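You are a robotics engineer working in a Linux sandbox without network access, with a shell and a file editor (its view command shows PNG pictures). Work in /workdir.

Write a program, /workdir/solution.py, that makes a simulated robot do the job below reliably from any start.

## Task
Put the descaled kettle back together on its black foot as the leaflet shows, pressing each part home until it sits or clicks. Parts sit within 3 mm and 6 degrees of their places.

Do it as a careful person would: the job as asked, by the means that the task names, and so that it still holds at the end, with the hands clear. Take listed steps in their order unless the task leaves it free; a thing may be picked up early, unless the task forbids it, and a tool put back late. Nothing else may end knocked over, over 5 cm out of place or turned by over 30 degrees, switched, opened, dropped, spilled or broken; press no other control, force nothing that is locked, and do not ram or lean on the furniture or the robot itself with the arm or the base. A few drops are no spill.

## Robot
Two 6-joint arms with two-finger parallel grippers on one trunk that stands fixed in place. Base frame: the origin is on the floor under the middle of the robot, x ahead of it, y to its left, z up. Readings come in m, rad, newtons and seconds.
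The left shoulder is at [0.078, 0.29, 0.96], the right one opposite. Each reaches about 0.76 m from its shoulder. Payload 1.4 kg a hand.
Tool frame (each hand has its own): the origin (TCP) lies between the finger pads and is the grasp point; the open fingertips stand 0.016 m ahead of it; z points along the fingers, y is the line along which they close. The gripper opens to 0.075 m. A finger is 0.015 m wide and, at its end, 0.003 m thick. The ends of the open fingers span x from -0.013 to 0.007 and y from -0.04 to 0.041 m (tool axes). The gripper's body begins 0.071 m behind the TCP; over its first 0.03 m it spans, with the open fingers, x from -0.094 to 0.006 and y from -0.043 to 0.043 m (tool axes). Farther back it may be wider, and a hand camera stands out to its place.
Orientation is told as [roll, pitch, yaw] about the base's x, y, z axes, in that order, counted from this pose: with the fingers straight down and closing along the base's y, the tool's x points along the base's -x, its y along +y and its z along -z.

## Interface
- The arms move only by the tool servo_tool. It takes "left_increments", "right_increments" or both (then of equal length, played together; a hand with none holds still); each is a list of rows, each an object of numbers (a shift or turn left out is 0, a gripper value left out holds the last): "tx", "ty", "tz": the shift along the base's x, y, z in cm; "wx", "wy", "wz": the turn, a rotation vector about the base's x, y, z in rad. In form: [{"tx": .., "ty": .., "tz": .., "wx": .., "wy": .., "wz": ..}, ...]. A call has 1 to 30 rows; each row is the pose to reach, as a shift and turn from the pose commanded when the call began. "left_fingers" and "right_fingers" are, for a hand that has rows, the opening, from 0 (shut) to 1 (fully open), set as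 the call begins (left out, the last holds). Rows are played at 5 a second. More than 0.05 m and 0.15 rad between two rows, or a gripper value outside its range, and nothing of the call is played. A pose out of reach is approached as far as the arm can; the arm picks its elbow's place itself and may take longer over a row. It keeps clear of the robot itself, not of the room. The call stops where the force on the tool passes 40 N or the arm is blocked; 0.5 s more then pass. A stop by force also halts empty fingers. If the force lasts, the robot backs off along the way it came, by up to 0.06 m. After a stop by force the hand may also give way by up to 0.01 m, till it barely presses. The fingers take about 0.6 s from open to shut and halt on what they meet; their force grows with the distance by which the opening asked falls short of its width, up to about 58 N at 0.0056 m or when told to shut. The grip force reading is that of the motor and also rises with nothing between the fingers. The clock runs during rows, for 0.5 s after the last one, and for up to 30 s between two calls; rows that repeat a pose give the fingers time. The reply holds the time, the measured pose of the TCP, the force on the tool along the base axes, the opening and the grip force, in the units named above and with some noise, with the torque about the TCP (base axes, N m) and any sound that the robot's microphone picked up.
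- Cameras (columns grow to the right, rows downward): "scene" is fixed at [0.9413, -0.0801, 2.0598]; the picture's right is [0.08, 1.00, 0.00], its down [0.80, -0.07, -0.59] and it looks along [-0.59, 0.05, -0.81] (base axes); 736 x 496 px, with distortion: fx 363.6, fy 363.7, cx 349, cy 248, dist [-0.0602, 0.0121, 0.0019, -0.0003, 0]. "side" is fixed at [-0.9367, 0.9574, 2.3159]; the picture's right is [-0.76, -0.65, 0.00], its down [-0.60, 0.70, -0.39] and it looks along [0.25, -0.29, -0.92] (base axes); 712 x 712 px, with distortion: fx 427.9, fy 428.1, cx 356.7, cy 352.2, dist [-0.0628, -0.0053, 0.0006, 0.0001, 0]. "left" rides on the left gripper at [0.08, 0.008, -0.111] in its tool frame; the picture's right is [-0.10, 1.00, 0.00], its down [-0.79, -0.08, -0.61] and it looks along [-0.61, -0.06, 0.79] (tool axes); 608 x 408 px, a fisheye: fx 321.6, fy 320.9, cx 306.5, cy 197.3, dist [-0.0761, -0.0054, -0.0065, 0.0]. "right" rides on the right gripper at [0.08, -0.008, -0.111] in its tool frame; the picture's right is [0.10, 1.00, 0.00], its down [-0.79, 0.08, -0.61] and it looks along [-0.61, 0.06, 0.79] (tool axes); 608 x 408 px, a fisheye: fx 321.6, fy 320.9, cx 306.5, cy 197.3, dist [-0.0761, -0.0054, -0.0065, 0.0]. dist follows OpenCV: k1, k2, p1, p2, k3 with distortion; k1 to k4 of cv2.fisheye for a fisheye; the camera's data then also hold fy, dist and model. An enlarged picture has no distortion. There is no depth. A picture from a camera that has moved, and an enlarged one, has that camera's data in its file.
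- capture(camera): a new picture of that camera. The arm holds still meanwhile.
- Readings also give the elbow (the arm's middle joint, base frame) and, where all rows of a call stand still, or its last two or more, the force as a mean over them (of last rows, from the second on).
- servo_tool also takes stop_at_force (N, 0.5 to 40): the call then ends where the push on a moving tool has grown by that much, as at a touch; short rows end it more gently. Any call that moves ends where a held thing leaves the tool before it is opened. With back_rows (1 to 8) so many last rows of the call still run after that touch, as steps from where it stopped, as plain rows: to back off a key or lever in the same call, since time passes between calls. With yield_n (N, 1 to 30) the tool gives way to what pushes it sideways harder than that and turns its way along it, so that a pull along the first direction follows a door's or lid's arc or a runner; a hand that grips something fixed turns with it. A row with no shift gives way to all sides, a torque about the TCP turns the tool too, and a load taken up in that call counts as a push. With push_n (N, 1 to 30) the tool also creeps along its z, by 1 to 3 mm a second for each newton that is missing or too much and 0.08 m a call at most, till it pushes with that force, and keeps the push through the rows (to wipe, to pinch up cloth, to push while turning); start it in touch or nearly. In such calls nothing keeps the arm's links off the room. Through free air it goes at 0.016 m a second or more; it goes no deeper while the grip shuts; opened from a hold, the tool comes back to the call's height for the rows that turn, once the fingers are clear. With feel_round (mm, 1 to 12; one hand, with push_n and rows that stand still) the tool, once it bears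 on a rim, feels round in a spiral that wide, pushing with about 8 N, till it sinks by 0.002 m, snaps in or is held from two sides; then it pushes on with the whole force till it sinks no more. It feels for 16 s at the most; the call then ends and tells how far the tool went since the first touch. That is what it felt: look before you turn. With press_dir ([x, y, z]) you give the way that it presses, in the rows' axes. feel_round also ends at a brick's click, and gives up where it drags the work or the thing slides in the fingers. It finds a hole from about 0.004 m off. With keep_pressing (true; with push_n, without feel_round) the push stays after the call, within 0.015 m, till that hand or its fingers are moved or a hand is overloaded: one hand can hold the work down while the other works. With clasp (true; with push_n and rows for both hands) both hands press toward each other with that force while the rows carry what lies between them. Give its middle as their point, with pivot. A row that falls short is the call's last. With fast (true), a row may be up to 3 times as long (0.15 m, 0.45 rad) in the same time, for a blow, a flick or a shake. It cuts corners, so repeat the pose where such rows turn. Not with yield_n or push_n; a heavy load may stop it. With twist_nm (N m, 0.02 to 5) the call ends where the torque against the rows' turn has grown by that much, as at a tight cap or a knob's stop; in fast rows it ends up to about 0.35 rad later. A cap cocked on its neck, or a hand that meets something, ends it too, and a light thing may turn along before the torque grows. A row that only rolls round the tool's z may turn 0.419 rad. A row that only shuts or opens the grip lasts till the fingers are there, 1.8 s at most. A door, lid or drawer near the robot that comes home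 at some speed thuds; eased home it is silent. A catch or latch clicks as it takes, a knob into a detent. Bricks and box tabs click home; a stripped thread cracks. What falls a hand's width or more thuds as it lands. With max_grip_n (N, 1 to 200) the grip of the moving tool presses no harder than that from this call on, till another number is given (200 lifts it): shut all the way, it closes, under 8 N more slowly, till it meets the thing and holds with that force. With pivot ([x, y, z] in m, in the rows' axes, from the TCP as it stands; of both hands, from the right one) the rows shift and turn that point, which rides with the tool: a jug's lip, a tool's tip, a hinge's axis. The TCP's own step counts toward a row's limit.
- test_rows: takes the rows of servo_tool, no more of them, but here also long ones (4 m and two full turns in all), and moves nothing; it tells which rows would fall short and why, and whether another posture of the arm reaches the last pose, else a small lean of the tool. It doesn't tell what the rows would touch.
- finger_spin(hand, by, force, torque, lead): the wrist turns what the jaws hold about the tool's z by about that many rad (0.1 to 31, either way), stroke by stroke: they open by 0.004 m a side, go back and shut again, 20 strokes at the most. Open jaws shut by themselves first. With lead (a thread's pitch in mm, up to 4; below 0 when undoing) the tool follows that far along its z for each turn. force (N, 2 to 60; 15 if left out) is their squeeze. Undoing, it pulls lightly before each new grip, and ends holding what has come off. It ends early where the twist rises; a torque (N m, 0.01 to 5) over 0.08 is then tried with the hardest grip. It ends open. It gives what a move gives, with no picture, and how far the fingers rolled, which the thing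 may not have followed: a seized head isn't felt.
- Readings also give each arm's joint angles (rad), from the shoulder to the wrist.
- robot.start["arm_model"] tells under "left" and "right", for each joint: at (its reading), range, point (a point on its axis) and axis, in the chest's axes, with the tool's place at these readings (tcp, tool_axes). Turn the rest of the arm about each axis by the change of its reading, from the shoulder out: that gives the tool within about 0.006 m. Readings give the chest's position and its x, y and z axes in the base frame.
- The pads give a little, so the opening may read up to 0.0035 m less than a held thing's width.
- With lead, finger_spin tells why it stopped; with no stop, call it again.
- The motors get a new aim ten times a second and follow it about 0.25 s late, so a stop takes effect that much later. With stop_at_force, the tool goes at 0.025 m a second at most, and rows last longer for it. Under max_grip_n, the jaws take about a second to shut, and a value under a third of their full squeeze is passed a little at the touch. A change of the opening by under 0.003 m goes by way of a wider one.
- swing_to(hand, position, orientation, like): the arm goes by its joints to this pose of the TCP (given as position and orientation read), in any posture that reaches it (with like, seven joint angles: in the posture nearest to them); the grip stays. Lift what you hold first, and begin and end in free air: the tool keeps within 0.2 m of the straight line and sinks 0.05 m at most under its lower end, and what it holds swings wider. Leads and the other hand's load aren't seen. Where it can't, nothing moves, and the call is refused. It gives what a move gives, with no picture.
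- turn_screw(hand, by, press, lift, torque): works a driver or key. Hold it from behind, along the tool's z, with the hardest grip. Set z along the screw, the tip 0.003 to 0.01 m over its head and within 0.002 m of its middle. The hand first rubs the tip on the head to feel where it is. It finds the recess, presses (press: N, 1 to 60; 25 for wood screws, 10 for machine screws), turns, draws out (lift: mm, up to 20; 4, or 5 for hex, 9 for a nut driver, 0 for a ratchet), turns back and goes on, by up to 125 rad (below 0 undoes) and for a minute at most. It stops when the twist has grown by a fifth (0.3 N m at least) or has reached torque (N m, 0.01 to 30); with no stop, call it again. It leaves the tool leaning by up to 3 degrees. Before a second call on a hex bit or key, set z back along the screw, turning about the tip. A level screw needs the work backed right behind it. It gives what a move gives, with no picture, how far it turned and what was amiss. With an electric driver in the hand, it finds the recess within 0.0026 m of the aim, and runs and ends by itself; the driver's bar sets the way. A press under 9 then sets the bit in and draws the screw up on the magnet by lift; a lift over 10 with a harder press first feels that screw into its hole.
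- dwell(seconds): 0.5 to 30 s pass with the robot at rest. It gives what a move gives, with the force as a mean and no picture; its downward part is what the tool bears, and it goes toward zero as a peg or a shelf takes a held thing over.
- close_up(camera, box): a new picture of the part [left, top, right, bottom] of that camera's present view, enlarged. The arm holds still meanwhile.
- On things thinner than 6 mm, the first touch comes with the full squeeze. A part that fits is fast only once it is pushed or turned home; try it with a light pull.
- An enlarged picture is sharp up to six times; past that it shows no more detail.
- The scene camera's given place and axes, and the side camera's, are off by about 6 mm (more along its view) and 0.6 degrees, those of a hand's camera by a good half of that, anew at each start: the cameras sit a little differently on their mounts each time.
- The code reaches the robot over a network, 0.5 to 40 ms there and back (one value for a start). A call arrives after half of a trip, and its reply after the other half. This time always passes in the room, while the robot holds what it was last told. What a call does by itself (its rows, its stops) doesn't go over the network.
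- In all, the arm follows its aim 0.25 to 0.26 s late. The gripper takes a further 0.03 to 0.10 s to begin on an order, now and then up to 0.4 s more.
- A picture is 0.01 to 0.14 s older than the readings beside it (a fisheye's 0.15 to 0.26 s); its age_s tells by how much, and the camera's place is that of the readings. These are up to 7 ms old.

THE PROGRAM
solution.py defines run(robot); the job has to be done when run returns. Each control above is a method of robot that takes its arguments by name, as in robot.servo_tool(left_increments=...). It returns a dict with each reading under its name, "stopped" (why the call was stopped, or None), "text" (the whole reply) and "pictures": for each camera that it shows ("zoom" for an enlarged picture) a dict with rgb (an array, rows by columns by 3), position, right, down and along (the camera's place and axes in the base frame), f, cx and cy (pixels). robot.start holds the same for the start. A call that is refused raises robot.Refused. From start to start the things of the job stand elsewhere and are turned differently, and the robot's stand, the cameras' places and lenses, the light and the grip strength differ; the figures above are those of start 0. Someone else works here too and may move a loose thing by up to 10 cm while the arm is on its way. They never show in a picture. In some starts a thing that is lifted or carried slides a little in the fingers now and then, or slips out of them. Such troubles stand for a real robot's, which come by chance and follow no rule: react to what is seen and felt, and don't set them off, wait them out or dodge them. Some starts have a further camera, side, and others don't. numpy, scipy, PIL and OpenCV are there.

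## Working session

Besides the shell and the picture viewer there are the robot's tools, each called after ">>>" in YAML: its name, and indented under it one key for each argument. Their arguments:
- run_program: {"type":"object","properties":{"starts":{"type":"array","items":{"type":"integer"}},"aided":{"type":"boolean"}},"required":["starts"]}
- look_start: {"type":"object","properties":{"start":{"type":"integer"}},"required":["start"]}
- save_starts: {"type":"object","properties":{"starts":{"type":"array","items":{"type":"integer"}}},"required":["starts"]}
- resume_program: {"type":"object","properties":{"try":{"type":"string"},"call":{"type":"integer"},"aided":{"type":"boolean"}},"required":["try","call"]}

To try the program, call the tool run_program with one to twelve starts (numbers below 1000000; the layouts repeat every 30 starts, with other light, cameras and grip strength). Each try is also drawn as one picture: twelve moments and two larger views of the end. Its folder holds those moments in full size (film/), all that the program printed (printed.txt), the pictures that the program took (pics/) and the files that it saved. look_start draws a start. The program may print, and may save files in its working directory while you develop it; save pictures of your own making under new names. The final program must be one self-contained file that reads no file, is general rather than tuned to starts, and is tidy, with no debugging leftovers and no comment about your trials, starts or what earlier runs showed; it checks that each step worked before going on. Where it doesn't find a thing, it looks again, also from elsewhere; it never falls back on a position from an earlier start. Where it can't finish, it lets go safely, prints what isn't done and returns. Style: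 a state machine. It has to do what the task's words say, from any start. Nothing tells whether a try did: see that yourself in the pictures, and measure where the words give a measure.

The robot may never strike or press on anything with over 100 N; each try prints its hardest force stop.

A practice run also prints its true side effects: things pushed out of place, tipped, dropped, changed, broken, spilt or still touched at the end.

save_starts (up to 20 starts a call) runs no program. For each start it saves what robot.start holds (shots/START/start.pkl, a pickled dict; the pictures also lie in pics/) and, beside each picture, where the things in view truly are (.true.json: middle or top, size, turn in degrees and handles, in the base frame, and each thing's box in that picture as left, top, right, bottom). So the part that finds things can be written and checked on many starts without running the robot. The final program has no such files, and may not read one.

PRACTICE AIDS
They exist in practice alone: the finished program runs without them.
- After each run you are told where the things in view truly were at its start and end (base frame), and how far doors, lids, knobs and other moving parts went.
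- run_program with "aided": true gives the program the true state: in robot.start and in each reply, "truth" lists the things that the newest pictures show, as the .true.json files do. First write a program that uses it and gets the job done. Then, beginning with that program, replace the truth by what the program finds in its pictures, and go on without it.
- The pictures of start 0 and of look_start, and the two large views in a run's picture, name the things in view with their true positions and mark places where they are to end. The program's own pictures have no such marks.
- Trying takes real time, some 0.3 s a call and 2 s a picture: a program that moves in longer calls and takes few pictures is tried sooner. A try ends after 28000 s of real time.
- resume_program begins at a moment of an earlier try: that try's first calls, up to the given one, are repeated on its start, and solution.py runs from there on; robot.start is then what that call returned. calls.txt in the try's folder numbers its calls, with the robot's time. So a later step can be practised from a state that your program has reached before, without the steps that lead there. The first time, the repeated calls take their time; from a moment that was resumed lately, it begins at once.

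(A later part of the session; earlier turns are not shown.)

```bash
cd /workdir && cat src/a_base.py src/b_camera.py src/c_shape.py src/d_paint.py
```

```text
import itertools
import math
from collections import Counter, namedtuple
from enum import Enum, auto

import cv2
import numpy as np
from scipy import linalg, ndimage
from scipy.spatial import ConvexHull, cKDTree
from scipy.spatial.transform import Rotation

MM = 1e-3
DEG = math.pi / 180
EX, EY, EZ = np.eye(3)
FINGERS_DOWN = np.diag([-1.0, 1.0, -1.0])
TABLE_TOP = 0.74
WIDEST = 0.075


class Setback(Exception):
    """A step did not go as meant: the job has to look again and plan anew."""


# ---------------------------------------------------------------- geometry

def unit(v):
    v = np.asarray(v, float)
    return v / (np.linalg.norm(v, axis=-1, keepdims=True) + 1e-15)


def norm(v):
    return float(np.linalg.norm(v))


def rot(vector):
    """Rotation matrix of a rotation vector."""
    return cv2.Rodrigues(np.asarray(vector, float).reshape(3, 1))[0]


def rotvec(matrix):
    return Rotation.from_matrix(matrix[..., :3, :3]).as_rotvec()


def pose(rotation=None, place=(0, 0, 0)):
    T = np.eye(4)
    if rotation is not None:
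        T[:3, :3] = rotation
    T[:3, 3] = place
    return T


def inv(T):
    return pose(T[:3, :3].T, -T[:3, :3].T @ T[:3, 3])


def carry(T, points):
    return np.asarray(points, float) @ T[:3, :3].T + T[:3, 3]


def carry_each(poses, points):
    """The same points carried by each of many poses."""
    return points @ np.swapaxes(poses[..., :3, :3], -1, -2) + poses[..., None, :3, 3]


def shifted(T, shift):
    T = T.copy()
    T[..., :3, 3] += shift
    return T


def upright(x=0.0, y=0.0, z=0.0, yaw=0.0):
    return pose(rot(EZ * yaw), (x, y, z))


def heading(T):
    return math.atan2(T[1, 0], T[0, 0])


def turned(T, vector, about=None):
    """T turned by a rotation vector of the base frame about a point (its own origin by default)."""
    about = T[:3, 3] if about is None else np.asarray(about)
    R = rot(vector)
    return pose(R @ T[:3, :3], about + R @ (T[:3, 3] - about))


def gap(A, B):
    """Shift and turn, in the base frame, that lead from pose A to pose B."""
    return B[:3, 3] - A[:3, 3], rotvec(B[:3, :3] @ A[:3, :3].T)


def blend(A, B, share):
    shift, turn = gap(A, B)
    return pose(rot(turn * share) @ A[:3, :3], A[:3, 3] + shift * share)


def swing(a, b):
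    """The shortest rotation vector that takes direction a to direction b."""
    a, b = unit(a), unit(b)
    axis = np.cross(a, b)
    if norm(axis) < 1e-9 and a @ b < 0:
        return math.pi * unit(np.cross(a, EX if abs(a[0]) < 0.9 else EY))
    return unit(axis) * math.atan2(norm(axis), a @ b)


def wrap(angle):
    return (angle + math.pi) % (2 * math.pi) - math.pi


def skew(v):
    v = np.asarray(v, float)
    S = np.zeros(v.shape[:-1] + (3, 3))
    S[..., 2, 1], S[..., 0, 2], S[..., 1, 0] = v[..., 0], v[..., 1], v[..., 2]
    return S - np.swapaxes(S, -1, -2)


# -------------------------------------------------------------- kinematics

class Chain:
    """One arm: a yaw joint, three parallel pitch joints and a two-joint wrist."""

    MOVING = [0, 1, 3, 4, 5, 6]
    MASSES = (0, 1.3, 1.0, 0.45, 0.4, 0.65)
    SQUARE = np.array([0, 0, 1, 1, 1, 0]) * math.pi / 2

    def __init__(self, model, chest):
        self.limits = np.array(model["range"], float)[self.MOVING]
        self.points = np.array(model["point"], float)[self.MOVING] + chest
        self.axes = unit(np.array(model["axis"], float)[self.MOVING])
        self.zero = np.array(model["at"], float)[self.MOVING]
        self.tool = pose(rot(rotvec(np.array(model["tool_axes"], float).T)), np.array(model["tcp"]) + chest)
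        self.tool, self.points, axes = self.forward(self.SQUARE)
        self.tool[:3, :3] = FINGERS_DOWN
        self.axes, self.zero = np.round(axes), self.SQUARE
        self.signs = self.axes.sum(1)
        self.wrist = np.array([self.points[5, 0], self.points[5, 1], self.points[4, 2]])

    def forward(self, q):
        """Pose of the tool, and a point on and the direction of each joint's axis (q of any leading shape)."""
        angles = (q - self.zero)[..., None, None]
        K = skew(self.axes)
        steps = np.tile(np.eye(4), angles.shape)
        steps[..., :3, :3] += np.sin(angles) * K + (1 - np.cos(angles)) * (K @ K)
        steps[..., :3, 3] = self.points - (steps[..., :3, :3] @ self.points[..., None])[..., 0]
        for joint in range(1, 6):
            steps[..., joint, :, :] = steps[..., joint - 1, :, :] @ steps[..., joint, :, :]
        points = (steps[..., :3, :3] @ self.points[..., None])[..., 0] + steps[..., :3, 3]
        return steps[..., 5, :, :] @ self.tool, points, (steps[..., :3, :3] @ self.axes[..., None])[..., 0]

    def jacobian(self, q, point=None):
        """How the tool's point (the TCP by default) shifts and the tool turns with each joint."""
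        T, points, axes = self.forward(q)
        return np.vstack([np.cross(axes, (T[:3, 3] if point is None else point) - points).T, axes.T])

    def sag_torques(self, q):
        """About what the arm's own weight puts on each joint, in N m."""
        T, points, axes = self.forward(q)
        centres = np.array([points[0], (points[1] + points[2]) / 2, (points[2] + points[3]) / 2,
                            (points[3] + points[4]) / 2, points[5], carry(T, (-0.04, 0, -0.09))])
        moments = np.cross(centres - points[:, None], -9.81 * np.outer(self.MASSES, EZ))
        return np.triu((moments * axes[:, None]).sum(2)).sum(1)

    def solve(self, T, offsets=0.0):
        """Joint angles for tool poses (any leading shape), and how far they stay from the limits."""
        R = T[..., :3, :3]
        wrist = T[..., :3, 3] + R @ carry(inv(self.tool), self.wrist) - self.points[0]
        yaw = np.arctan2(wrist[..., 1], wrist[..., 0])
        c, s = np.cos(yaw)[..., None], np.sin(yaw)[..., None]
        out, side, up = c * R[..., 0, :] + s * R[..., 1, :], c * R[..., 1, :] - s * R[..., 0, :], R[..., 2, :]
        lean = np.arcsin(np.clip(side[..., 2], -1, 1))
        pitch = np.arctan2(-out[..., 2], -up[..., 2])
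        roll = np.arctan2(-side[..., 0], side[..., 1])
        drop = self.points[3, 2] - self.wrist[2]
        shoulder, upper, fore = np.diff(self.points[:4], axis=0)[:, [0, 2]]
        r = np.hypot(wrist[..., 0], wrist[..., 1]) + drop * np.sin(pitch) - shoulder[0]
        h = wrist[..., 2] + drop * np.cos(pitch) - shoulder[1]
        a, b = norm(upper), norm(fore)
        cosine = (r * r + h * h - a * a - b * b) / (2 * a * b)
        bend = np.arccos(np.clip(cosine, -1, 1))
        first = np.arctan2(r, h) - np.arctan2(b * np.sin(bend), a + b * np.cos(bend))
        second = bend - math.atan2(*fore)
        q = self.zero + self.signs * np.stack([yaw, first, second, pitch - first - second, lean, roll], -1) - offsets
        margin = np.minimum(q - self.limits[:, 0], self.limits[:, 1] - q).min(-1)
        return q, np.minimum(margin, bend - 0.3 - np.maximum(cosine - 1, 0))


# ----------------------------------------------------------------- cameras

class Lens:
    """Maps between a camera's own frame (right, down, along) and its pixels."""

    def __init__(self, data):
        self.focal = np.array([data["f"], data.get("fy", data["f"])], float)
        self.centre = np.array([data["cx"], data["cy"]], float)
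        self.model = data.get("model")
        self.dist = np.array(data.get("dist", np.zeros(5)), float)
        self.size = np.array(data["rgb"].shape[1::-1])

    def _fisheye(self, angle):
        k, t = self.dist, angle * angle
        return 1 + t * (k[0] + t * (k[1] + t * (k[2] + t * k[3])))

    def _radial(self, p):
        k1, k2, p1, p2, k3 = self.dist
        x, y = p[..., 0], p[..., 1]
        r = np.minimum(x * x + y * y, 2.5)
        return np.stack([x * k + 2 * p1 * x * y + p2 * (r + 2 * x * x),
                         y * k + 2 * p2 * x * y + p1 * (r + 2 * y * y)], -1)

    def pixels(self, points):
        if self.model == "fisheye":
            r = np.hypot(points[..., 0], points[..., 1]) + 1e-12
            angle = np.arctan2(r, points[..., 2])
            flat = points[..., :2] * (angle * self._fisheye(np.minimum(angle, 1.3)) / r)[..., None]
        else:
            flat = points[..., :2] / np.maximum(points[..., 2:], 1e-4)
            if self.model:
                flat = self._radial(flat)
        return flat * self.focal + self.centre

    def rays(self, pixels):
        seen = (np.asarray(pixels, float) - self.centre) / self.focal
        if self.model == "fisheye":
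            r = np.linalg.norm(seen, axis=-1, keepdims=True) + 1e-12
            angle = r
            for _ in range(12):
                angle = r / self._fisheye(np.minimum(angle, 1.3))
            return np.concatenate([seen / r * np.sin(angle), np.cos(angle)], -1)
        flat = seen
        for _ in range(12 if self.model else 0):
            flat = flat + seen - self._radial(flat)
        return unit(np.concatenate([flat, np.ones_like(flat[..., :1])], -1))


def given_pose(data):
    """The camera's pose as the robot reports it."""
    return pose(rot(rotvec(np.array([data["right"], data["down"], data["along"]], float).T)), data["position"])


# ------------------------------------------------------------------ shapes

def spread(length, step):
    """Evenly spaced shares of a length, none at its ends."""
    count = max(1, round(length / step + 0.013))
    return (np.arange(count) + 0.5) / count


def spokes(angles):
    return np.stack([np.cos(angles), np.sin(angles), np.zeros_like(angles)], -1)


class Shape:
    """A rigid body put together, in millimetres, from turned and convex pieces.

    It knows its edges (for matching with pictures), points on its skin (for colour and
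    clearance) and which lines of sight it blocks. An edge sample is a point on a core line,
    a rounding radius about that line, and the wedge of directions that the skin faces there.
    """

    OUTLINE, CREASE, MARK = range(3)

    def __init__(self, step):
        self.step = step
        self.solids, self._edges, self._skin = [], [], []

    def _edge(self, points, tangent, one, other, length, paint, kind=CREASE, radius=0.0):
        facing = unit(np.asarray(one) + other)
        columns = [points * MM, tangent, facing, (facing * one).sum(-1, keepdims=True), np.reshape(radius, (-1, 1)) * MM,
                   [length * MM / len(points), kind, PAINT_NAMES.index(paint), len(self.solids)]]
        self._edges.append(np.hstack([np.broadcast_to(c, (len(points), np.shape(c)[-1])) for c in columns]))

    def _line(self, a, b, one, other, paint, kind=CREASE, radius=0.0):
        length = norm(b - a)
        self._edge(a + np.outer(spread(length, self.step), b - a), unit(b - a), one, other, length, paint, kind, radius)

    def _cover(self, points, normals, paint):
        tags = np.broadcast_to([PAINT_NAMES.index(paint), len(self.solids)], (len(points), 2))
        self._skin.append(np.hstack([points * MM, np.broadcast_to(normals, points.shape), tags]))

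    def _round(self, radius, step):
        return spokes(spread(2 * math.pi * radius, min(step, radius / 3)) * 2 * math.pi)

    def lathe(self, paint, profile, at=(0, 0), smooth=False):
        """A turned piece; its (radius, height) profile runs with the material on its left."""
        profile, centre = np.array(profile, float), np.array([*at, 0.0])
        run = np.diff(profile, axis=0)
        normals = unit(run[:, ::-1] * [1, -1])
        closed = np.allclose(profile[0], profile[-1])
        for i in range(0 if closed else 1, len(run)):
            r, z = profile[i]
            out = self._round(r, self.step)
            one, other = (out * n[0] + EZ * n[1] for n in (normals[i - 1], normals[i]))
            self._edge(centre + out * r + EZ * z, np.cross(EZ, out), one, other, 2 * math.pi * r, paint,
                       self.OUTLINE if smooth else self.CREASE)
        for start, along, normal in zip(profile, run, normals):
            if normal[0] > 0.9 and not smooth:
                r, z = (start + np.outer(spread(norm(along), self.step), along)).T
                for one, other in ((EX, EY), (EY, -EX), (-EX, -EY), (-EY, EX)):
                    self._edge(centre + np.outer(z, EZ), EZ, one, other, norm(along), paint, self.OUTLINE, r)
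            for r, z in start + np.outer(spread(norm(along), 1.5 * self.step), along):
                out = self._round(r, self.step * min(6, max(1.5, 2.2 * self.step / norm(along))))
                self._cover(centre + out * r + EZ * z, out * normal[0] + EZ * normal[1], paint)
        low, high = profile[:, 1].min(), profile[:, 1].max()
        self.solids.append((self._meets_lathe, (centre * MM, profile * MM), (centre + EZ * (low + high) / 2) * MM,
                            math.hypot(profile[:, 0].max(), (high - low) / 2) * MM))
        return self

    def rod(self, paint, radius, low, high, at=(0, 0), bevels=(0, 0)):
        below = [(radius - bevels[0], low)] * (bevels[0] > 0) + [(radius, low + bevels[0])]
        above = [(radius, high - bevels[1])] + [(radius - bevels[1], high)] * (bevels[1] > 0)
        return self.lathe(paint, [(0, low)] + below + above + [(0, high)], at)

    def hull(self, paint, corners, rounding=0.0):
        """The convex hull of some corners, grown by a rounding radius."""
        corners = np.array(corners, float)
        planes = ConvexHull(corners).equations
        planes = planes[np.unique(np.round(planes[:, :3], 2) + 0.0, axis=0, return_index=True)[1]]
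        touching = np.abs(corners @ planes[:, :3].T + planes[:, 3]) < 0.02
        normals = list(planes[:, :3])
        for i, j in itertools.combinations(range(len(planes)), 2):
            ends = corners[touching[:, i] & touching[:, j]]
            if len(ends) == 2:
                one, other = planes[i, :3], planes[j, :3]
                self._line(*ends, one, other, paint, self.OUTLINE if rounding or one @ other > 0.9 else self.CREASE, rounding)
                ridge = ends[0] + np.outer(spread(norm(ends[1] - ends[0]), 1.5 * self.step), ends[1] - ends[0])
                self._cover(ridge + unit(one + other) * rounding, unit(one + other), paint)
                normals += [unit(one + other)] * (rounding > 0)
        for plane, touch in zip(planes, touching.T):
            face = corners[touch]
            u = unit(face[1] - face[0])
            axes = np.array([u, np.cross(plane[:3], u)])
            flat = (face - face[0]) @ axes.T
            ticks = [low + spread(size, 1.5 * self.step) * size for low, size in zip(flat.min(0), np.ptp(flat, axis=0))]
            grid = face[0] + np.stack(np.meshgrid(*ticks), -1).reshape(-1, 2) @ axes
            grid = grid[(grid @ planes[:, :3].T + planes[:, 3]).max(1) < 0.02]
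            self._cover(grid + plane[:3] * rounding, plane[:3], paint)
        normals, middle = np.array(normals), corners.mean(0)
        self.solids.append((self._meets_hull, (normals, ((corners @ normals.T).max(0) + rounding) * MM), middle * MM,
                            (np.linalg.norm(corners - middle, axis=1).max() + rounding) * MM))
        return self

    def box(self, paint, x, y, z, rounding=0.0):
        spans = [(min(span) + rounding, max(span) - rounding) for span in (x, y, z)]
        return self.hull(paint, list(itertools.product(*spans)), rounding)

    def mark(self, paint, corners, normal):
        """A convex patch of another colour, or a hole, on a flat face."""
        corners, normal = np.array(corners, float), np.asarray(normal, float)
        if np.cross(corners[1] - corners[0], corners[2] - corners[1]) @ normal < 0:
            corners = corners[::-1]
        skin = np.vstack(self._skin)
        inside = np.abs((skin[:, :3] / MM - corners[0]) @ normal) < 0.8
        for a, b in zip(corners, np.roll(corners, -1, 0)):
            self._line(a, b, normal, normal, paint, self.MARK)
            self._edges[-1][:, -1] = -1
            inside &= (skin[:, :3] / MM - a) @ np.cross(normal, b - a) > 0
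        skin[inside, 6] = PAINT_NAMES.index(paint)
        self._skin = [skin]
        return self

    def bore(self, radius, centre, normal=EZ):
        return self.mark("hole", centre + spokes(np.arange(24) * math.pi / 12) * radius / math.cos(math.pi / 24), normal)

    def patch(self, paint, x, y, z):
        return self.mark(paint, [(x[0], y[0], z), (x[1], y[0], z), (x[1], y[1], z), (x[0], y[1], z)], EZ)

    def keep_edges(self, test):
        """Drop the edges so far for which a test of their place (mm) and direction fails."""
        edges = np.vstack(self._edges)
        self._edges = [edges[test(edges[:, :3] / MM, edges[:, 3:6])]]
        return self

    def finish(self, warp=None):
        edges, skin = np.vstack(self._edges), np.vstack(self._skin)
        if warp:
            edges[:, 3:6] = unit(warp(edges[:, :3] + edges[:, 3:6] * 1e-5) - warp(edges[:, :3]))
            edges[:, :3], skin[:, :3] = warp(edges[:, :3]), warp(skin[:, :3])
        self.core, self.tangent, self.facing = edges[:, :3], edges[:, 3:6], edges[:, 6:9]
        self.wedge, self.rounding, self.length = edges[:, 9:12].T
        self.kind, self.paint, self.owner = edges[:, 12:].T.astype(int)
        self.rank = np.arange(len(edges)) * 0.6180339887 % 1
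        self.skin, self.normal = skin[:, :3], skin[:, 3:6]
        self.skin_paint, self.skin_owner = skin[:, 6:].T.astype(int)
        self.skin_rank = np.arange(len(skin)) * 0.6180339887 % 1
        self.middle = (self.skin.min(0) + self.skin.max(0)) / 2
        self.radius = np.linalg.norm(self.skin - self.middle, axis=1).max()
        return self

    @staticmethod
    def _meets_hull(data, eye, rays, reach):
        normals, offsets = data
        rate = rays @ normals.T
        at = (offsets - normals @ eye) / np.where(np.abs(rate) < 1e-12, 1e-12, rate)
        enter, leave = np.where(rate < 0, at, 0).max(1), np.where(rate < 0, np.inf, at).min(1)
        return (enter < leave) & (enter < reach)

    @staticmethod
    def _meets_lathe(data, eye, rays, reach):
        centre, profile = data
        eye = eye - centre
        (r0, z0), (r1, z1) = profile[:-1].T, profile[1:].T
        flat = np.abs(z1 - z0) < 1e-6
        aa, ab, bb = (rays[:, :2] ** 2).sum(1)[:, None], (rays[:, :2] @ eye[:2])[:, None], eye[:2] @ eye[:2]
        rise, reach = rays[:, 2:] + 1e-12, reach[:, None]
        at = (z0[flat] - eye[2]) / rise
        square = (aa * at + 2 * ab) * at + bb
        hit = ((at > 0) & (at < reach) & ((square - r0[flat] ** 2) * (square - r1[flat] ** 2) < 0)).any(1)
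        r0, z0, r1, z1 = r0[~flat], z0[~flat], r1[~flat], z1[~flat]
        slope = (r1 - r0) / (z1 - z0)
        base, grow = r0 + slope * (eye[2] - z0), slope * rise
        a, b, c = aa - grow ** 2 + 1e-15, ab - base * grow, bb - base ** 2
        square = b * b - a * c
        root = np.sqrt(np.maximum(square, 0))
        for at in ((-b - root) / a, (-b + root) / a):
            z = eye[2] + at * rise
            hit |= ((square > 0) & (at > 0) & (at < reach) & ((z - z0) * (z - z1) < 0)).any(1)
        return hit

    def hides(self, eye, points, owners=None, slack=0.4 * MM):
        """Which points (own frame) the body hides from the eye."""
        rays = points - eye
        reach = np.linalg.norm(rays, axis=1)
        rays = rays / reach[:, None]
        hidden = np.zeros(len(points), bool)
        for index, (meets, data, middle, radius) in enumerate(self.solids):
            ahead = rays @ (middle - eye)
            near = ~hidden & (norm(middle - eye) ** 2 - ahead ** 2 < radius ** 2) & (ahead - radius < reach)
            if owners is not None and meets is self._meets_hull:
                near &= owners != index
            if near.any():
                hidden[near] = meets(data, eye, rays[near], reach[near] - slack)
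        return hidden

    def contour(self, eye, index):
        """Where edge samples lie as seen from the eye, their outward direction, and whether they show."""
        core, tangent, facing, wedge = self.core[index], self.tangent[index], self.facing[index], self.wedge[index]
        sight = eye - core
        sight -= tangent * (sight * tangent).sum(1, keepdims=True)
        distance = np.linalg.norm(sight, axis=1, keepdims=True) + 1e-12
        sight /= distance
        across = np.cross(tangent, sight)
        mark = self.kind[index] == self.MARK
        across[((across * facing).sum(1) < 0) & ~mark] *= -1
        sine = np.minimum(self.rounding[index, None] / distance, 1)
        outward = across * np.sqrt(1 - sine ** 2) + sight * sine
        outline = ((outward * facing).sum(1) >= wedge) & (sine[:, 0] < 1) & ~mark
        frontal = (sight * facing).sum(1) > np.sqrt(np.maximum(1 - wedge ** 2, 0.01))
        return core + outward * self.rounding[index, None], outward, outline, outline | (frontal & (self.kind[index] != self.OUTLINE))

    def edges_from(self, eye, spacing):
        """Edge samples, about a spacing apart, that the eye sees: index, place, outward direction, is outline."""
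        index = np.flatnonzero(self.rank < self.length / spacing)
        points, outward, outline, shows = self.contour(eye, index)
        lifted = points + 0.08 * MM * np.where(outline[:, None], outward, self.facing[index])
        shows[shows] = ~self.hides(eye, lifted[shows], self.owner[index][shows])
        return index[shows], points[shows], outward[shows], outline[shows]

    def skin_from(self, eye, count):
        """Indices of skin points, out of about so many, that face the eye unhidden."""
        index = np.flatnonzero(self.skin_rank < count / len(self.skin))
        index = index[(unit(eye - self.skin[index]) * self.normal[index]).sum(1) > 0.25]
        return index[~self.hides(eye, self.skin[index], self.skin_owner[index])]


# ----------------------------------------------------------------- colours

# Ranges of log brightness, log(red / green) and log(green / blue), relative to the table top.
PAINTS = {
    "hole": ((-9, 9), (-9, 9), (-9, 9)),
    "any": ((-9, 9), (-9, 9), (-9, 9)),
    "black": ((-9, -0.75), (-0.1, 0.25), (-0.2, 0.35)),
    "slate": ((-1.5, -0.25), (-0.03, 0.1), (-0.15, 0.05)),
    "grey": ((-1.3, 0.05), (-0.02, 0.13), (-0.12, 0.15)),
    "steel": ((-1.3, 9), (-0.02, 0.22), (-0.12, 0.26)),
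    "cream": ((-0.5, 9), (0.04, 0.17), (-0.05, 0.2)),
    "wood": ((-1.5, 0.2), (0.24, 0.42), (0.26, 0.65)),
    "yellow": ((-1.3, 9), (0.12, 0.42), (0.75, 9)),
    "orange": ((-1.2, 9), (0.52, 0.9), (0.7, 9)),
    "copper": ((-9, 9), (0.3, 0.7), (0.2, 1.0)),
    "red": ((-9, 9), (0.7, 9), (-0.15, 0.55)),
    "blue": ((-9, 9), (-9, -0.12), (-9, -0.12)),
}
PAINT_NAMES = list(PAINTS)
PAINT_RANGES = np.array(list(PAINTS.values()), np.float32)


def tones(colours):
    logs = np.log(colours + np.float32(0.04))
    return np.log(colours.mean(-1) + np.float32(0.02)), logs[..., 0] - logs[..., 1], logs[..., 1] - logs[..., 2]


def likeness(colours, paint):
    """From 0 to 1, how well colours (relative to the table top) go with a paint."""
    excess = 0
    for k, (tone, soft) in enumerate(zip(tones(colours), (0.25, 0.08, 0.12))):
        low, high = PAINT_RANGES[paint, k, 0], PAINT_RANGES[paint, k, 1]
        excess = excess + (np.maximum(np.maximum(low - tone, tone - high), 0) / soft) ** 2
    return np.exp(-0.5 * np.minimum(excess, 60))


def bareness(colours):
    """From 0 to 1, how much colours look like the bare table or a bare board."""
    bright, red, green = tones(colours)
    table = np.exp(-(red / 0.03) ** 2 - (green / 0.05) ** 2 - (bright / 0.55) ** 4)
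    return np.maximum(table, np.exp(-((red - 0.3) / 0.09) ** 4 - ((green - 0.38) / 0.2) ** 4 - ((bright + 0.5) / 0.55) ** 4))
```

```bash
cd /workdir && cat src/e_fit.py
```

```text
# ------------------------------------------------------------ pose fitting

def doubt(mm, degrees):
    """Covariance of a pose from its standard deviations (one number or one for each axis)."""
    return np.diag(np.r_[np.ones(3) * mm * MM, np.ones(3) * degrees * DEG] ** 2)


def into(T, covariance):
    """A pose covariance given in a parent's axes, in the axes of the pose T."""
    R = np.kron(np.eye(2), T[:3, :3])
    return R.T @ covariance @ R


def offset(A, B):
    """Shift and turn from A to B as one vector, in the axes of A."""
    D = inv(A) @ B
    return np.r_[D[:3, 3], cv2.Rodrigues(D[:3, :3])[0].ravel()]


def nudged(T, step):
    return T @ pose(rot(step[3:]), step[:3])


class Frame:
    """An uncertain pose, fixed to a parent frame or to the base."""

    def __init__(self, local, parent=None, covariance=None, shape=None):
        self.local, self.parent, self.covariance, self.shape = local, parent, covariance, shape

    @property
    def T(self):
        return self.local if self.parent is None else self.parent.T @ self.local

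    @property
    def middle(self):
        return carry(self.T, self.shape.middle)

    def line(self):
        return [self] + (self.parent.line() if self.parent else [])

    def hang(self, parent, T=None):
        T = self.T if T is None else T
        self.parent, self.local = parent, T if parent is None else inv(parent.T) @ T


class Picture:
    def __init__(self, data, frame, white):
        self.lens, self.frame, self.white = Lens(data), frame, np.asarray(white, np.float32)
        self.levels = [np.ascontiguousarray(data["rgb"], np.uint8)]
        for _ in range(4):
            self.levels.append(cv2.pyrDown(self.levels[-1]))
        self.axis, *corners = self.lens.rays(self.lens.size * np.array([(0.5, 0.5), (0, 0), (0, 1), (1, 0), (1, 1)]))
        self.spread = math.acos(min(corners @ self.axis))
        self.blinds = []

    @property
    def eye(self):
        return self.frame.T[:3, 3]

    def pixels(self, points):
        return self.lens.pixels(carry(inv(self.frame.T), points))

    def rays(self, pixels):
        return self.lens.rays(pixels) @ self.frame.T[:3, :3].T

    def holds(self, pixels, border=3):
        inside = ((pixels > border) & (pixels < self.lens.size - 1 - border)).all(-1)
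        if self.lens.model == "fisheye":
            inside &= np.linalg.norm(pixels - self.lens.centre, axis=-1) < 0.49 * self.lens.size[0]
        return inside

    def scale(self, point):
        """Pixels to the metre at a point."""
        return self.lens.focal[0] / norm(point - self.eye)

    def faces(self, body):
        """Whether any of a body may lie in the picture."""
        middle = carry(inv(self.frame.T), body.middle)
        return (norm(middle) < body.shape.radius
                or math.acos(unit(middle) @ self.axis) < self.spread + math.asin(body.shape.radius / norm(middle)))

    def sample(self, pixels, level=0):
        image = self.levels[level]
        grid = np.clip(pixels.reshape(len(pixels), -1, 2) / 2 ** level, 0, np.array(image.shape[1::-1]) - 1).astype(np.float32)
        left, top, width, height = cv2.boundingRect(grid.reshape(-1, 2))
        values = cv2.remap(image[top:top + height + 1, left:left + width + 1].astype(np.float32), grid - np.float32([left, top]),
                           None, cv2.INTER_LINEAR, borderMode=cv2.BORDER_REPLICATE)
        return values.reshape(pixels.shape[:-1] + (3,))

    def open_to(self, points, screens):
        """Which points lie in the picture with none of the screening bodies in front of them."""
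        free = self.holds(self.pixels(points))
        for body in self.blinds + screens:
            if not free.any():
                break
            back = inv(body.T)
            eye, own = carry(back, self.eye), carry(back, points[free])
            towards = body.shape.middle - eye
            if norm(towards) ** 2 - np.maximum(unit(own - eye) @ towards, 0).max() ** 2 < body.shape.radius ** 2:
                free[free] = ~body.shape.hides(eye, own, slack=0.8 * MM)
        return free


class Match:
    """The picture's edges that lie near a body's visible edges."""

    CHOICES = 3

    def __init__(self, picture, body, screens, reach, spacing=5):
        self.picture, self.body = picture, body
        shape, T = body.shape, body.T
        self.scale = picture.scale(body.middle)
        self.reach = max(3.0, reach * self.scale)
        level = int(np.clip(math.ceil(math.log2(self.reach / 9)), 0, 4))
        stride = 2 ** level
        spacing = max(spacing * math.sqrt(stride) / self.scale, shape.radius / 40)
        index, points, outward, outline = shape.edges_from(carry(inv(T), picture.eye), spacing)
        points, outward = carry(T, points), outward @ T[:3, :3].T
        keep = picture.open_to(points, [s for s in screens if s is not body])
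        border = keep & (outline | (shape.kind[index] == Shape.MARK))
        if border.any():
            pixels = picture.pixels(points)
            crowded = math.hypot(max(1.2 * self.reach, 4), spacing * self.scale / 2)
            keep &= border | (cKDTree(pixels[border]).query(pixels)[0] > crowded)
        self.index, points, outward, self.outline = index[keep], points[keep], outward[keep], outline[keep]
        self.count = len(self.index)
        if not self.count:
            return
        self.origin = picture.pixels(points)
        along = (picture.pixels(points + shape.tangent[self.index] @ T[:3, :3].T * 1e-5) - self.origin) / 1e-5
        self.share = np.minimum(np.linalg.norm(along, axis=1) * np.maximum(shape.length[self.index], spacing), 12)
        along = unit(along)
        self.normal = along[:, ::-1] * [1, -1]
        self.normal *= np.sign(((picture.pixels(points + outward * 1e-5) - self.origin) * self.normal).sum(1, keepdims=True))
        half = math.ceil(self.reach / stride) + 3
        steps = np.arange(-half, half + 1) * stride
        grid = (self.origin[:, None, None] + steps[:, None, None] * self.normal[:, None, None]
                + np.array([-1.5, 0, 1.5])[:, None] * stride * along[:, None, None])
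        self._choose(picture.sample(grid, level).mean(2), steps, stride)

    def _choose(self, profile, steps, stride):
        shape = self.body.shape
        change = profile[:, 2:] - profile[:, :-2]
        change = np.sqrt((change ** 2).mean(2) + 2 * change.var(2))
        before, peak, after = change[:, 1:-3], change[:, 2:-2], change[:, 3:-1]
        floor = 2.0 + 0.06 * profile[:, 3:-3].mean(2)
        quality = np.where((peak >= before) & (peak > after), peak ** 2 / (peak ** 2 + floor ** 2), 0)
        like = likeness(profile / self.picture.white, shape.paint[self.index, None])
        inner, outer = np.maximum(like[:, :-6], like[:, 1:-5]), like[:, 6:]
        border = (self.outline | (shape.kind[self.index] == Shape.MARK))[:, None]
        quality *= np.where(border, (0.1 + 0.9 * inner) * (1 - 0.4 * outer), 0.1 + 0.5 * np.minimum(inner, np.maximum(outer, like[:, 5:-1])))
        brighter = (profile[:, 5:-1] - profile[:, 1:-5]).sum(2) > 0
        quality *= np.where((shape.paint[self.index, None] == PAINT_NAMES.index("hole")) & ~brighter, 0.2, 1)
        strength = quality * np.sqrt(peak / (peak + 6 * floor))
        best = np.argsort(-strength, axis=1)[:, :self.CHOICES]
        exact = steps[3:-3] + stride * 0.5 * (before - after) / np.minimum(before - 2 * peak + after, -1e-6)
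        self.found, self.quality, self.strength = (np.take_along_axis(a, best, 1) for a in (exact, quality, strength))

    @property
    def grain(self):
        """How closely, in pixels, model and picture can be expected to agree."""
        return math.hypot(0.5, 0.15 * MM * self.scale)

    def misses(self):
        T = self.body.T
        points = carry(T, self.body.shape.contour(carry(inv(T), self.picture.eye), self.index)[0])
        probes = points[:, None] + np.vstack([np.zeros(3), np.eye(3) * 1e-6])
        across = ((self.picture.pixels(probes) - self.origin[:, None]) * self.normal[:, None]).sum(2)
        return points, (across[:, 1:] - across[:, :1]) / 1e-6, across[:, :1] - self.found

    def pulls(self, slack):
        """Points, gradients, residuals and weights, with the choices weighed at a share of the reach."""
        points, gradient, misses = self.misses()
        width = max(1.3 * self.grain, slack * self.reach)
        belief = self.strength * np.exp(-0.5 * np.minimum((misses / width) ** 2, 60))
        total = belief.sum(1)
        weight = total / (total + 0.25) * self.share / 25 / max(self.grain, 0.3 * width) ** 2
        return points, gradient, (belief * misses).sum(1) / (total + 1e-30), weight

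    def support(self):
        """Length of the visible edges, in pixels, and how much of it the picture bears out."""
        if not self.count:
            return 0.0, 0.0
        agree = (self.quality * np.exp(-0.5 * np.minimum((self.misses()[2] / (1.6 * self.grain)) ** 2, 60))).max(1)
        border = self.outline | (self.body.shape.kind[self.index] == Shape.MARK)
        weight = self.share * np.where(border, 1, 0.4)
        return float(weight.sum()), float(weight @ np.minimum(agree / np.where(border, 0.7, 0.45), 1))


def levers(frame, points, gradient):
    """How the residuals change with a small shift and turn of a frame that carries the points."""
    T = frame.T
    return np.hstack([gradient @ T[:3, :3], np.cross(points - T[:3, 3], gradient) @ T[:3, :3]])


def fit(pictures, bodies, screens, free, reaches, priors=None, spacing=5, covariance=None):
    """Move the free frames until the bodies' edges agree with the pictures.

    The reaches (mm) tell, round by round, how far from each edge to look. Returns the last
    round's matches and the covariance of the free frames.
    """
    priors = priors or [frame.local for frame in free]
    slots = {id(frame): slice(6 * i, 6 * i + 6) for i, frame in enumerate(free)}
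    certainty = np.linalg.inv(linalg.block_diag(*[frame.covariance for frame in free]) if covariance is None else covariance)
    matches, information = [], certainty
    for reach in reaches:
        matches = [Match(picture, body, screens, reach * MM, spacing) for picture in pictures for body in bodies
                   if picture.faces(body)]
        matches = [match for match in matches if match.count]
        for slack in (0.6, 0.4, 0.25, 0.15):
            information = certainty.copy()
            pull = certainty @ np.concatenate([offset(prior, frame.local) for prior, frame in zip(priors, free)])
            for match in matches:
                points, gradient, residual, weight = match.pulls(slack)
                J = np.zeros((match.count, 6 * len(free)))
                for sign, line in ((1, match.body.line()), (-1, match.picture.frame.line())):
                    for frame in line:
                        if id(frame) in slots:
                            J[:, slots[id(frame)]] += sign * levers(frame, points, gradient)
                information += (J.T * weight) @ J
                pull += J.T @ (weight * residual)
            step = -np.linalg.solve(information, pull)
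            for frame in free:
                frame.local = nudged(frame.local, step[slots[id(frame)]])
    return matches, np.linalg.inv(information)


def score(matches, body=None):
    """The share of a body's visible edges that the pictures bear out."""
    sums = np.sum([(1e-9, 0)] + [m.support() for m in matches if body is None or m.body is body], axis=0)
    return sums[1] / sums[0]


class EdgeMap:
    """How strongly a picture shows edges of each direction, for sliding outlines across it."""

    BINS = 8

    def __init__(self, picture, level):
        self.picture, self.stride = picture, 2 ** level
        image = picture.levels[level].astype(np.float32)
        grey = image.mean(2, keepdims=True)
        image = grey + 1.7 * (image - grey)
        dx, dy = (cv2.Sobel(image, cv2.CV_32F, *order) / 4 for order in ((1, 0), (0, 1)))
        xx, yy, xy = (dx * dx).mean(2), (dy * dy).mean(2), (dx * dy).mean(2)
        strength = (xx + yy) / (xx + yy + (3 + 0.1 * grey[..., 0]) ** 2)
        angle = np.arctan2(2 * xy, xx - yy)
        self.maps = np.stack([cv2.GaussianBlur(strength * (np.maximum(np.cos(angle - 2 * math.pi * b / self.BINS), 0) ** 2 - 0.15),
                                               (0, 0), 0.7) for b in range(self.BINS)]).astype(np.float32)
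        self.maps[:, [0, -1]] = self.maps[:, :, [0, -1]] = 0

    def slide(self, points, tangents, weights, reach):
        """The shift in pixels, within the reach, at which edge points agree best, and how well."""
        pixels = self.picture.pixels(points)
        along = self.picture.pixels(points + tangents * 1e-5) - pixels
        weights = weights * np.linalg.norm(along, axis=1)
        bins = np.round(np.arctan2(along[:, 0], -along[:, 1]) / math.pi * self.BINS).astype(int) % self.BINS
        steps = np.arange(-math.ceil(reach / self.stride), math.ceil(reach / self.stride) + 1)
        _, height, width = self.maps.shape
        columns, rows = (np.clip(np.round(pixels[:, k, None] / self.stride).astype(int) + steps, 0, size - 1)
                         for k, size in enumerate((width, height)))
        cells = ((bins[:, None] * height + rows) * width)[:, :, None] + columns[:, None]
        total = np.tensordot((weights / (weights.sum() + 1e-15)).astype(np.float32), self.maps.ravel().take(cells), 1)
        row, column = np.unravel_index(total.argmax(), total.shape)
        return np.array([steps[column], steps[row]]) * self.stride, float(total[row, column])


def outline_of(picture, bodies, screens, spacing):
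    """Visible edge points of some bodies, about so many pixels apart, with tangents and weights."""
    rows = []
    for body in bodies:
        T, shape = body.T, body.shape
        index, points, _, outline = shape.edges_from(carry(inv(T), picture.eye), spacing / picture.scale(body.middle))
        points = carry(T, points)
        weights = np.where(outline | (shape.kind[index] == Shape.MARK), 1, 0.3)
        row = np.column_stack([points, shape.tangent[index] @ T[:3, :3].T, weights])
        rows.append(row if screens is None else row[picture.open_to(points, [s for s in screens if s is not body])])
    rows = np.vstack(rows)
    return rows[:, :3], rows[:, 3:6], rows[:, 6]
```

```bash
cd /workdir && cat src/f_parts.py
```

```text
# ------------------------------------------------------------------- parts
# Each part is drawn as it sits in the kettle: z up from its lowest point, x toward the handle.

def foot_shape():
    shape = Shape(2).lathe("black", [(0, 0), (57.5, 0), (57.5, 36), (54.7, 36), (54.7, 44.5), (54.2, 46.2), (53.2, 46.2),
                                     (52.5, 36), (48, 36), (48, 10.5)])
    shape.mark("any", spokes(np.arange(72) * math.pi / 36) * 47.9 + EZ * 10.5, EZ).lathe("any", [(48, 10.5), (0, 10.5)])
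    for side in (-1, 1):
        shape.lathe("any", [(3, 10.5), (3, 22.5), (1.8, 24.5), (0, 24.5)], (0, side * 31))
        shape.hull("black", [(x, side * y, z) for x in (62, 88) for y, z in ((8.7, 36), (16, 36), (16, 50), (11.5, 50), (8.7, 45))])
    return shape.box("black", (52, 100.5), (-16, 16), (0, 36), 3).finish()


def block_shape():
    shape = Shape(1.2).box("grey", (-15, 15), (-39, 39), (0, 14))
    for side in (-1, 1):
        shape.bore(3.5, (0, side * 31, 14)).bore(8, (0, side * 14, 14)).bore(4.5, (0, side * 31, 0), -EZ)
        shape.patch("yellow", (side * 11.3, side * 13.8), (-20, 20), 14.3)
    return shape.finish()


def thermostat_shape():
    return Shape(0.8).rod("yellow", 9.5, 8, 18, bevels=(0, 1)).lathe("steel", [(0, 0), (6.5, 0), (7.5, 1.5), (7.5, 8)]).finish()


def plate_shape():
    coil = spokes(np.arange(13) * math.pi / 6)[:, :2] * 3.5 + (29, 6.5)
    shape = Shape(2).rod("steel", 51.5, 0, 3).lathe("copper", coil, smooth=True)
    shape.step = 1.2
    return shape.lathe("steel", [(9, 3), (9, 25), (8, 26), (0, 26)]).finish()


def seal_shape():
    return Shape(1.6).lathe("red", [(46.5, 0), (51.5, 0), (51.5, 16.7), (50.7, 18), (46.5, 18), (46.5, 0)]).finish()


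def jug_shape():
    def spout(points):
        x, y, z = points.T / MM
        bulge = np.exp(-(np.arctan2(y, -x) / 0.42) ** 2) * np.clip((z - 95) / 30, 0, 1) ** 2
        return points * (1 + np.outer((np.abs(np.hypot(x, y) - 56.5) < 2) * bulge * 4 / 57, (1, 1, 0)))

    shape = Shape(2).lathe("steel", [(55.5, 0), (57, 0), (57, 125), (55.5, 125), (55.5, 0)])
    shape.step = 1.4
    shape.box("black", (56, 102), (-7.7, 7.7), (0, 15), 2.5).bore(4.3, (95, 0, 15))
    shape.box("black", (56, 80), (-10, 10), (88, 103), 2.5).bore(4.3, (71, 0, 103))
    shape.rod("black", 10, 14, 44, (0, -70)).bore(7.9, (0, -70, 44))
    shape.rod("black", 9, 40, 70, (38, 0)).bore(6.85, (38, 0, 70))
    shape.box("black", (-49.3, -38.7), (-13.2, 13.2), (61.5, 68))
    for side in (-1, 1):
        shape.box("black", (-49.3, -38.7), (side * 13.2, side * 26), (61.5, 98))
        shape.patch("hole", (-46.7, -41.3), (side * 13.2, side * 17.8), 98)
    return shape.finish(spout)


def pipe_shape():
    return Shape(1).rod("cream", 5.5, 0, 70, bevels=(1, 1)).bore(3.5, (0, 0, 70)).finish()


def filter_shape():
    shape = Shape(1).box("cream", (-2, 2), (-17, 17), (0, 50)).box("cream", (2, 18), (-2, 2), (38, 50))
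    for side in (-1, 1):
        shape.mark("grey", [(side * 2, y, z) for y, z in ((-13, 5), (13, 5), (13, 35), (-13, 35))], side * EX)
    return shape.finish()


def gauge_shape():
    return Shape(1).rod("blue", 6.5, 0, 96, bevels=(1, 1)).finish()


def handle_shape():
    shape = Shape(1.4).box("black", (-9, 9), (-11.5, 11.5), (12, 106), 5).box("black", (-33, 13), (-14, 14), (100, 119), 4)
    for x, z in ((0, 0), (-24, 90)):
        shape.lathe("black", [(0, z), (2.8, z), (3.8, z + 1.5), (3.8, z + 12)], (x, 0))
    return shape.patch("hole", (-16.5, -3.5), (-5.5, 5.5), 119).finish()


def switch_shape():
    shape = Shape(0.9).box("slate", (-21, 21), (-12, 12), (9, 21), 2.5).box("slate", (-6, 6), (-5, 5), (0, 9))
    return shape.bore(3.5, (-13, 0, 21)).patch("hole", (4.5, 13.5), (-4.5, 4.5), 21).finish()


def cap_shape():
    return Shape(0.7).box("red", (-11, 11), (-9.5, 9.5), (7, 16.5), 2).box("red", (-4, 4), (-4, 4), (0, 7)).finish()


def lens_shape():
    return Shape(0.6).lathe("orange", [(0, 0), (2.3, 0), (3, 1), (3, 7), (6, 7), (6, 16), (4, 18.5), (0, 18.5)]).finish()


def lid_shape():
    shape = Shape(2).lathe("black", [(0, 0), (53.4, 0), (54.7, 8), (59.5, 8), (59.5, 11.5), (55, 12), (49, 12), (49, 4), (11, 4)])
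    shape.step = 1.2
    return shape.lathe("black", [(11, 4), (11, 16), (7, 16), (7, 28.8), (5.8, 30), (0, 30)]).finish()


def knob_shape():
    return Shape(1).rod("black", 15.8, 0, 21, bevels=(0, 1)).finish()


# The parts come on two boards. One has holders: x, y, half length, half width and height.
BOARD = (160, 135, 8)
HOLDERS = {"cap": (-125, 95, 8.5, 8.5, 7), "lens": (-125, 25, 7.7, 7.7, 7), "near thermostat": (-125, -40, 12, 12, 7),
           "far thermostat": (-65, -40, 12, 12, 7), "switch": (-60, 25, 9.5, 10.5, 8), "filter": (-50, 100, 21.5, 6.5, 14),
           "pipe": (25, 100, 10, 10, 18), "gauge": (5, 40, 11, 11, 20), "handle": (110, 77, 16, 13.5, 36)}


def board_shape(holders=()):
    length, width, top = BOARD
    shape = Shape(5).box("wood", (-length, length), (-width, width), (0, top))
    shape.step = 1.6
    for x, y, a, b, height in holders:
        shape.box("wood", (x - a, x + a), (y - b, y + b), (top, top + height))
        shape.patch("hole", (x - a + 4, x + a - 4), (y - b + 4, y + b - 4), top + height)
    return shape.finish()


Pinch = namedtuple("Pinch", "point axis width penalty", defaults=[0.0])
Grasp = namedtuple("Grasp", "tool width penalty")


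class Kind:
    """What is known of a sort of part.

    turns: how many turns about its z look alike; entry: mm from first touch to its seat;
    pinches: where it can be held; spots: where it can be pressed; drops: mm above its seat
    at which it may be let go to slide home; paint: the colour that gives it away.
    """

    ROUND = 24
    PADS = (((0, 11), 0.5), ((-1, 7), 0.1), ((-2, 2), 0.0), ((-6, 7), 0.8))

    def __init__(self, shape, paint, turns, entry, pinches, spots, drops=(0,), steepest=180, pads=PADS):
        self.shape, self.paint, self.turns, self.entry = shape, paint, turns, entry * MM
        self.spots, self.drops = np.array(spots, float) * MM, np.array(drops) * MM
        self.spins = np.array([upright(yaw=2 * math.pi * k / turns) for k in range(turns)])
        self.grasps = [grasp for pinch in pinches for grasp in self._grasps(pinch, steepest, pads)]
        self.tools = np.array([grasp.tool for grasp in self.grasps])
        self.rests = self._rests()

    def _grasps(self, pinch, steepest, pads):
        for side in (1, -1)[:1 if self.turns > 1 and not any(pinch.point[:2]) and not pinch.axis[2] else 2]:
            for lean in range(-170, 190, 10):
                y = side * pinch.axis
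                z = rot(y * lean * DEG) @ (EX if pinch.axis[2] else -EZ)
                R = np.array([np.cross(y, z), y, z]).T
                for (across, ahead), penalty in pads if abs(lean) <= steepest else ():
                    yield Grasp(pose(R, (pinch.point - R @ (across, 0, ahead)) * MM), pinch.width * MM, pinch.penalty + penalty)

    def _rests(self):
        """The ways it can lie on a level top at z = 0, standing first and then the steadiest."""
        shape = self.shape
        points = np.vstack([shape.skin, shape.core + shape.facing * shape.rounding[:, None]])
        centre = shape.skin.mean(0)
        planes = ConvexHull(points - centre).equations
        planes = planes[np.argsort(-planes[:, 3])]
        downs = []
        for down, height in zip(planes[:, :3], -planes[:, 3]):
            if all((self.spins[:, :3, :3] @ other @ down).max() < 0.95 for other in downs):
                if (planes[:, :3] @ down * height + planes[:, 3]).max() < 1e-6:
                    downs.append(down)
        rotations = [rot(swing(down, -EZ)) for down in sorted(downs, key=lambda down: down[2] > -0.99)]
        return [pose(R, -np.r_[(R @ shape.middle)[:2], (points @ R[2]).min()]) for R in rotations]


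def make_kinds():
    def circle(radius, z):
        return spokes((np.arange(6) + 0.5) * math.pi / 3) * radius + EZ * z

    round_, deep = Kind.ROUND, (((-2, 2), 0.0),)
    return {
        "foot": Kind(foot_shape(), "black", 1, 0,
                     [Pinch(out * 52.7 + EZ * 31, out, 9.5) for out in spokes(np.arange(45, 330, 15) * DEG)],
                     [], steepest=50, pads=(((-1, 9), 0.0),)),
        "block": Kind(block_shape(), "grey", 2, 14,
                      [Pinch((0, y, 8), EX, 30, abs(y) / 12) for y in (0, 12, 24)] + [Pinch((5, 0, 7), EZ, 14, 1)], [(0, 0, 14)]),
        "thermostat": Kind(thermostat_shape(), "yellow", round_, 8, [Pinch((0, 0, 14), EX, 19)], [(0, 0, 18)]),
        "plate": Kind(plate_shape(), "copper", round_, 10, [Pinch((0, 0, 18), EX, 18)], [(0, 0, 26)], steepest=60),
        "seal": Kind(seal_shape(), "red", round_, 7, [Pinch((49, 0, 14), EX, 5)], circle(49, 18), steepest=50),
        "jug": Kind(jug_shape(), "steel", 1, 14,
                    [Pinch(out * 56.2 + EZ * 116, out, 1.5) for out in spokes(np.r_[45:136:15, -135:-44:15] * DEG)],
                    circle(56.2, 125), steepest=50, pads=deep),
        "pipe": Kind(pipe_shape(), "cream", round_, 26,
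                     [Pinch((0, 0, 65), EX, 11), Pinch((0, 0, 50), EX, 11, 0.5), Pinch((0, 0, 25), EX, 11, 0.5)],
                     [(0, 0, 70)], drops=(0, 8, 15)),
        "filter": Kind(filter_shape(), "cream", 1, 30,
                       [Pinch((0, 0, 45), EY, 34), Pinch((0, 0, 25), EY, 34, 0.5), Pinch((11, 0, 45), EY, 4, 0.5),
                        Pinch((0, 10, 25), EZ, 50, 1), Pinch((0, -10, 25), EZ, 50, 1),
                        Pinch((0, 12, 15), EX, 4, 1), Pinch((0, -12, 15), EX, 4, 1)], [(3, 0, 50)], drops=(0, 10, 18)),
        "gauge": Kind(gauge_shape(), "blue", round_, 26,
                      [Pinch((0, 0, 88), EX, 13), Pinch((0, 0, 70), EX, 13, 0.5), Pinch((0, 0, 40), EX, 13, 0.5)], [(0, 0, 96)]),
        "handle": Kind(handle_shape(), "black", 1, 12,
                       [Pinch((0, 0, z), axis, width, 0.3) for z in (35, 55, 75) for axis, width in ((EX, 18), (EY, 23))]
                       + [Pinch((-10, 0, 110), EY, 28), Pinch((-10, 0, 110), EX, 46, 0.3)], [(-20, 0, 119)]),
        "switch": Kind(switch_shape(), "slate", 1, 9, [Pinch((0, 0, 16), EY, 24), Pinch((0, 0, 16), EX, 42, 0.4)], [(-2, 0, 21)]),
        "cap": Kind(cap_shape(), "red", 2, 7, [Pinch((0, 0, 13), EY, 19), Pinch((0, 0, 13), EX, 22)], [(0, 0, 17)]),
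        "lens": Kind(lens_shape(), "orange", round_, 7, [Pinch((0, 0, 13.5), EX, 12)], [(0, 0, 18.5)]),
        "lid": Kind(lid_shape(), "black", round_, 8, [Pinch((0, 0, 23), EX, 14), Pinch((0, 0, 11), EX, 22, 0.3)],
                    [(0, 0, 30)], steepest=60),
        "knob": Kind(knob_shape(), "black", round_, 14, [Pinch((0, 0, 11), EX, 32)], [(0, 0, 21)]),
    }


# The leaflet's steps: part, its kind, the part that it sits on, and where on that one (mm).
LEAFLET = [
    ("foot", "foot", None, None),
    ("control block", "block", "foot", (0, 0, 10.5)),
    ("first thermostat", "thermostat", "control block", (0, 14, 6)),
    ("second thermostat", "thermostat", "control block", (0, -14, 6)),
    ("heating plate", "plate", "foot", (0, 0, 36)),
    ("seal ring", "seal", "foot", (0, 0, 39)),
    ("jug", "jug", "foot", (0, 0, 36)),
    ("steam pipe", "pipe", "jug", (38, 0, 44)),
    ("limescale filter", "filter", "jug", (-44, 0, 68)),
    ("water gauge", "gauge", "jug", (0, -70, 18)),
    ("handle", "handle", "jug", (95, 0, 3)),
    ("switch block", "switch", "handle", (-10, 0, 110)),
    ("rocker cap", "cap", "switch block", (9, 0, 14)),
    ("pilot lens", "lens", "switch block", (-13, 0, 14)),
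    ("lid", "lid", "jug", (0, 0, 117)),
    ("knob", "knob", "lid", (0, 0, 16)),
]

# Cross-sections of a finger in the tool frame: z, its back (x), and its inner and outer face (y from the jaw).
FINGER = np.array([(16, -5.2, -0.9, 2.2), (-9.4, -27.7, -0.1, 6.1), (-48.6, -62.8, 2.1, 22.2)])
FINGER_FRONT = 7


def finger_shape(side):
    sections = [[(x, side * y, min(z, 15.4)) for x in (FINGER_FRONT - 0.6, back + 0.6) for y in (inner + 0.6, outer - 0.6)]
                for z, back, inner, outer in FINGER]
    shape = Shape(1.2).hull("black", sections[0] + sections[1], 0.6).hull("black", sections[1] + sections[2], 0.6)
    shape.step = 6
    shape.box("black", (-90, FINGER_FRONT), (side * 2.1, side * 24), (-68, -50))
    return shape.keep_edges(lambda p, t: (p[:, 2] > 15) | ((np.abs(t[:, 2]) > 0.3) & (p[:, 2] > -48) & (p[:, 0] > -45))).finish()


def palm_shape():
    shape = Shape(4).box("black", (-88, -1), (-43, 43), (-86, -68)).rod("black", 28.5, -230, -86, (-44, 0))
    return shape.keep_edges(lambda p, t: (np.abs(t[:, 2]) > 0.3) & (np.abs(p[:, 2] + 128) < 13)).finish()
```

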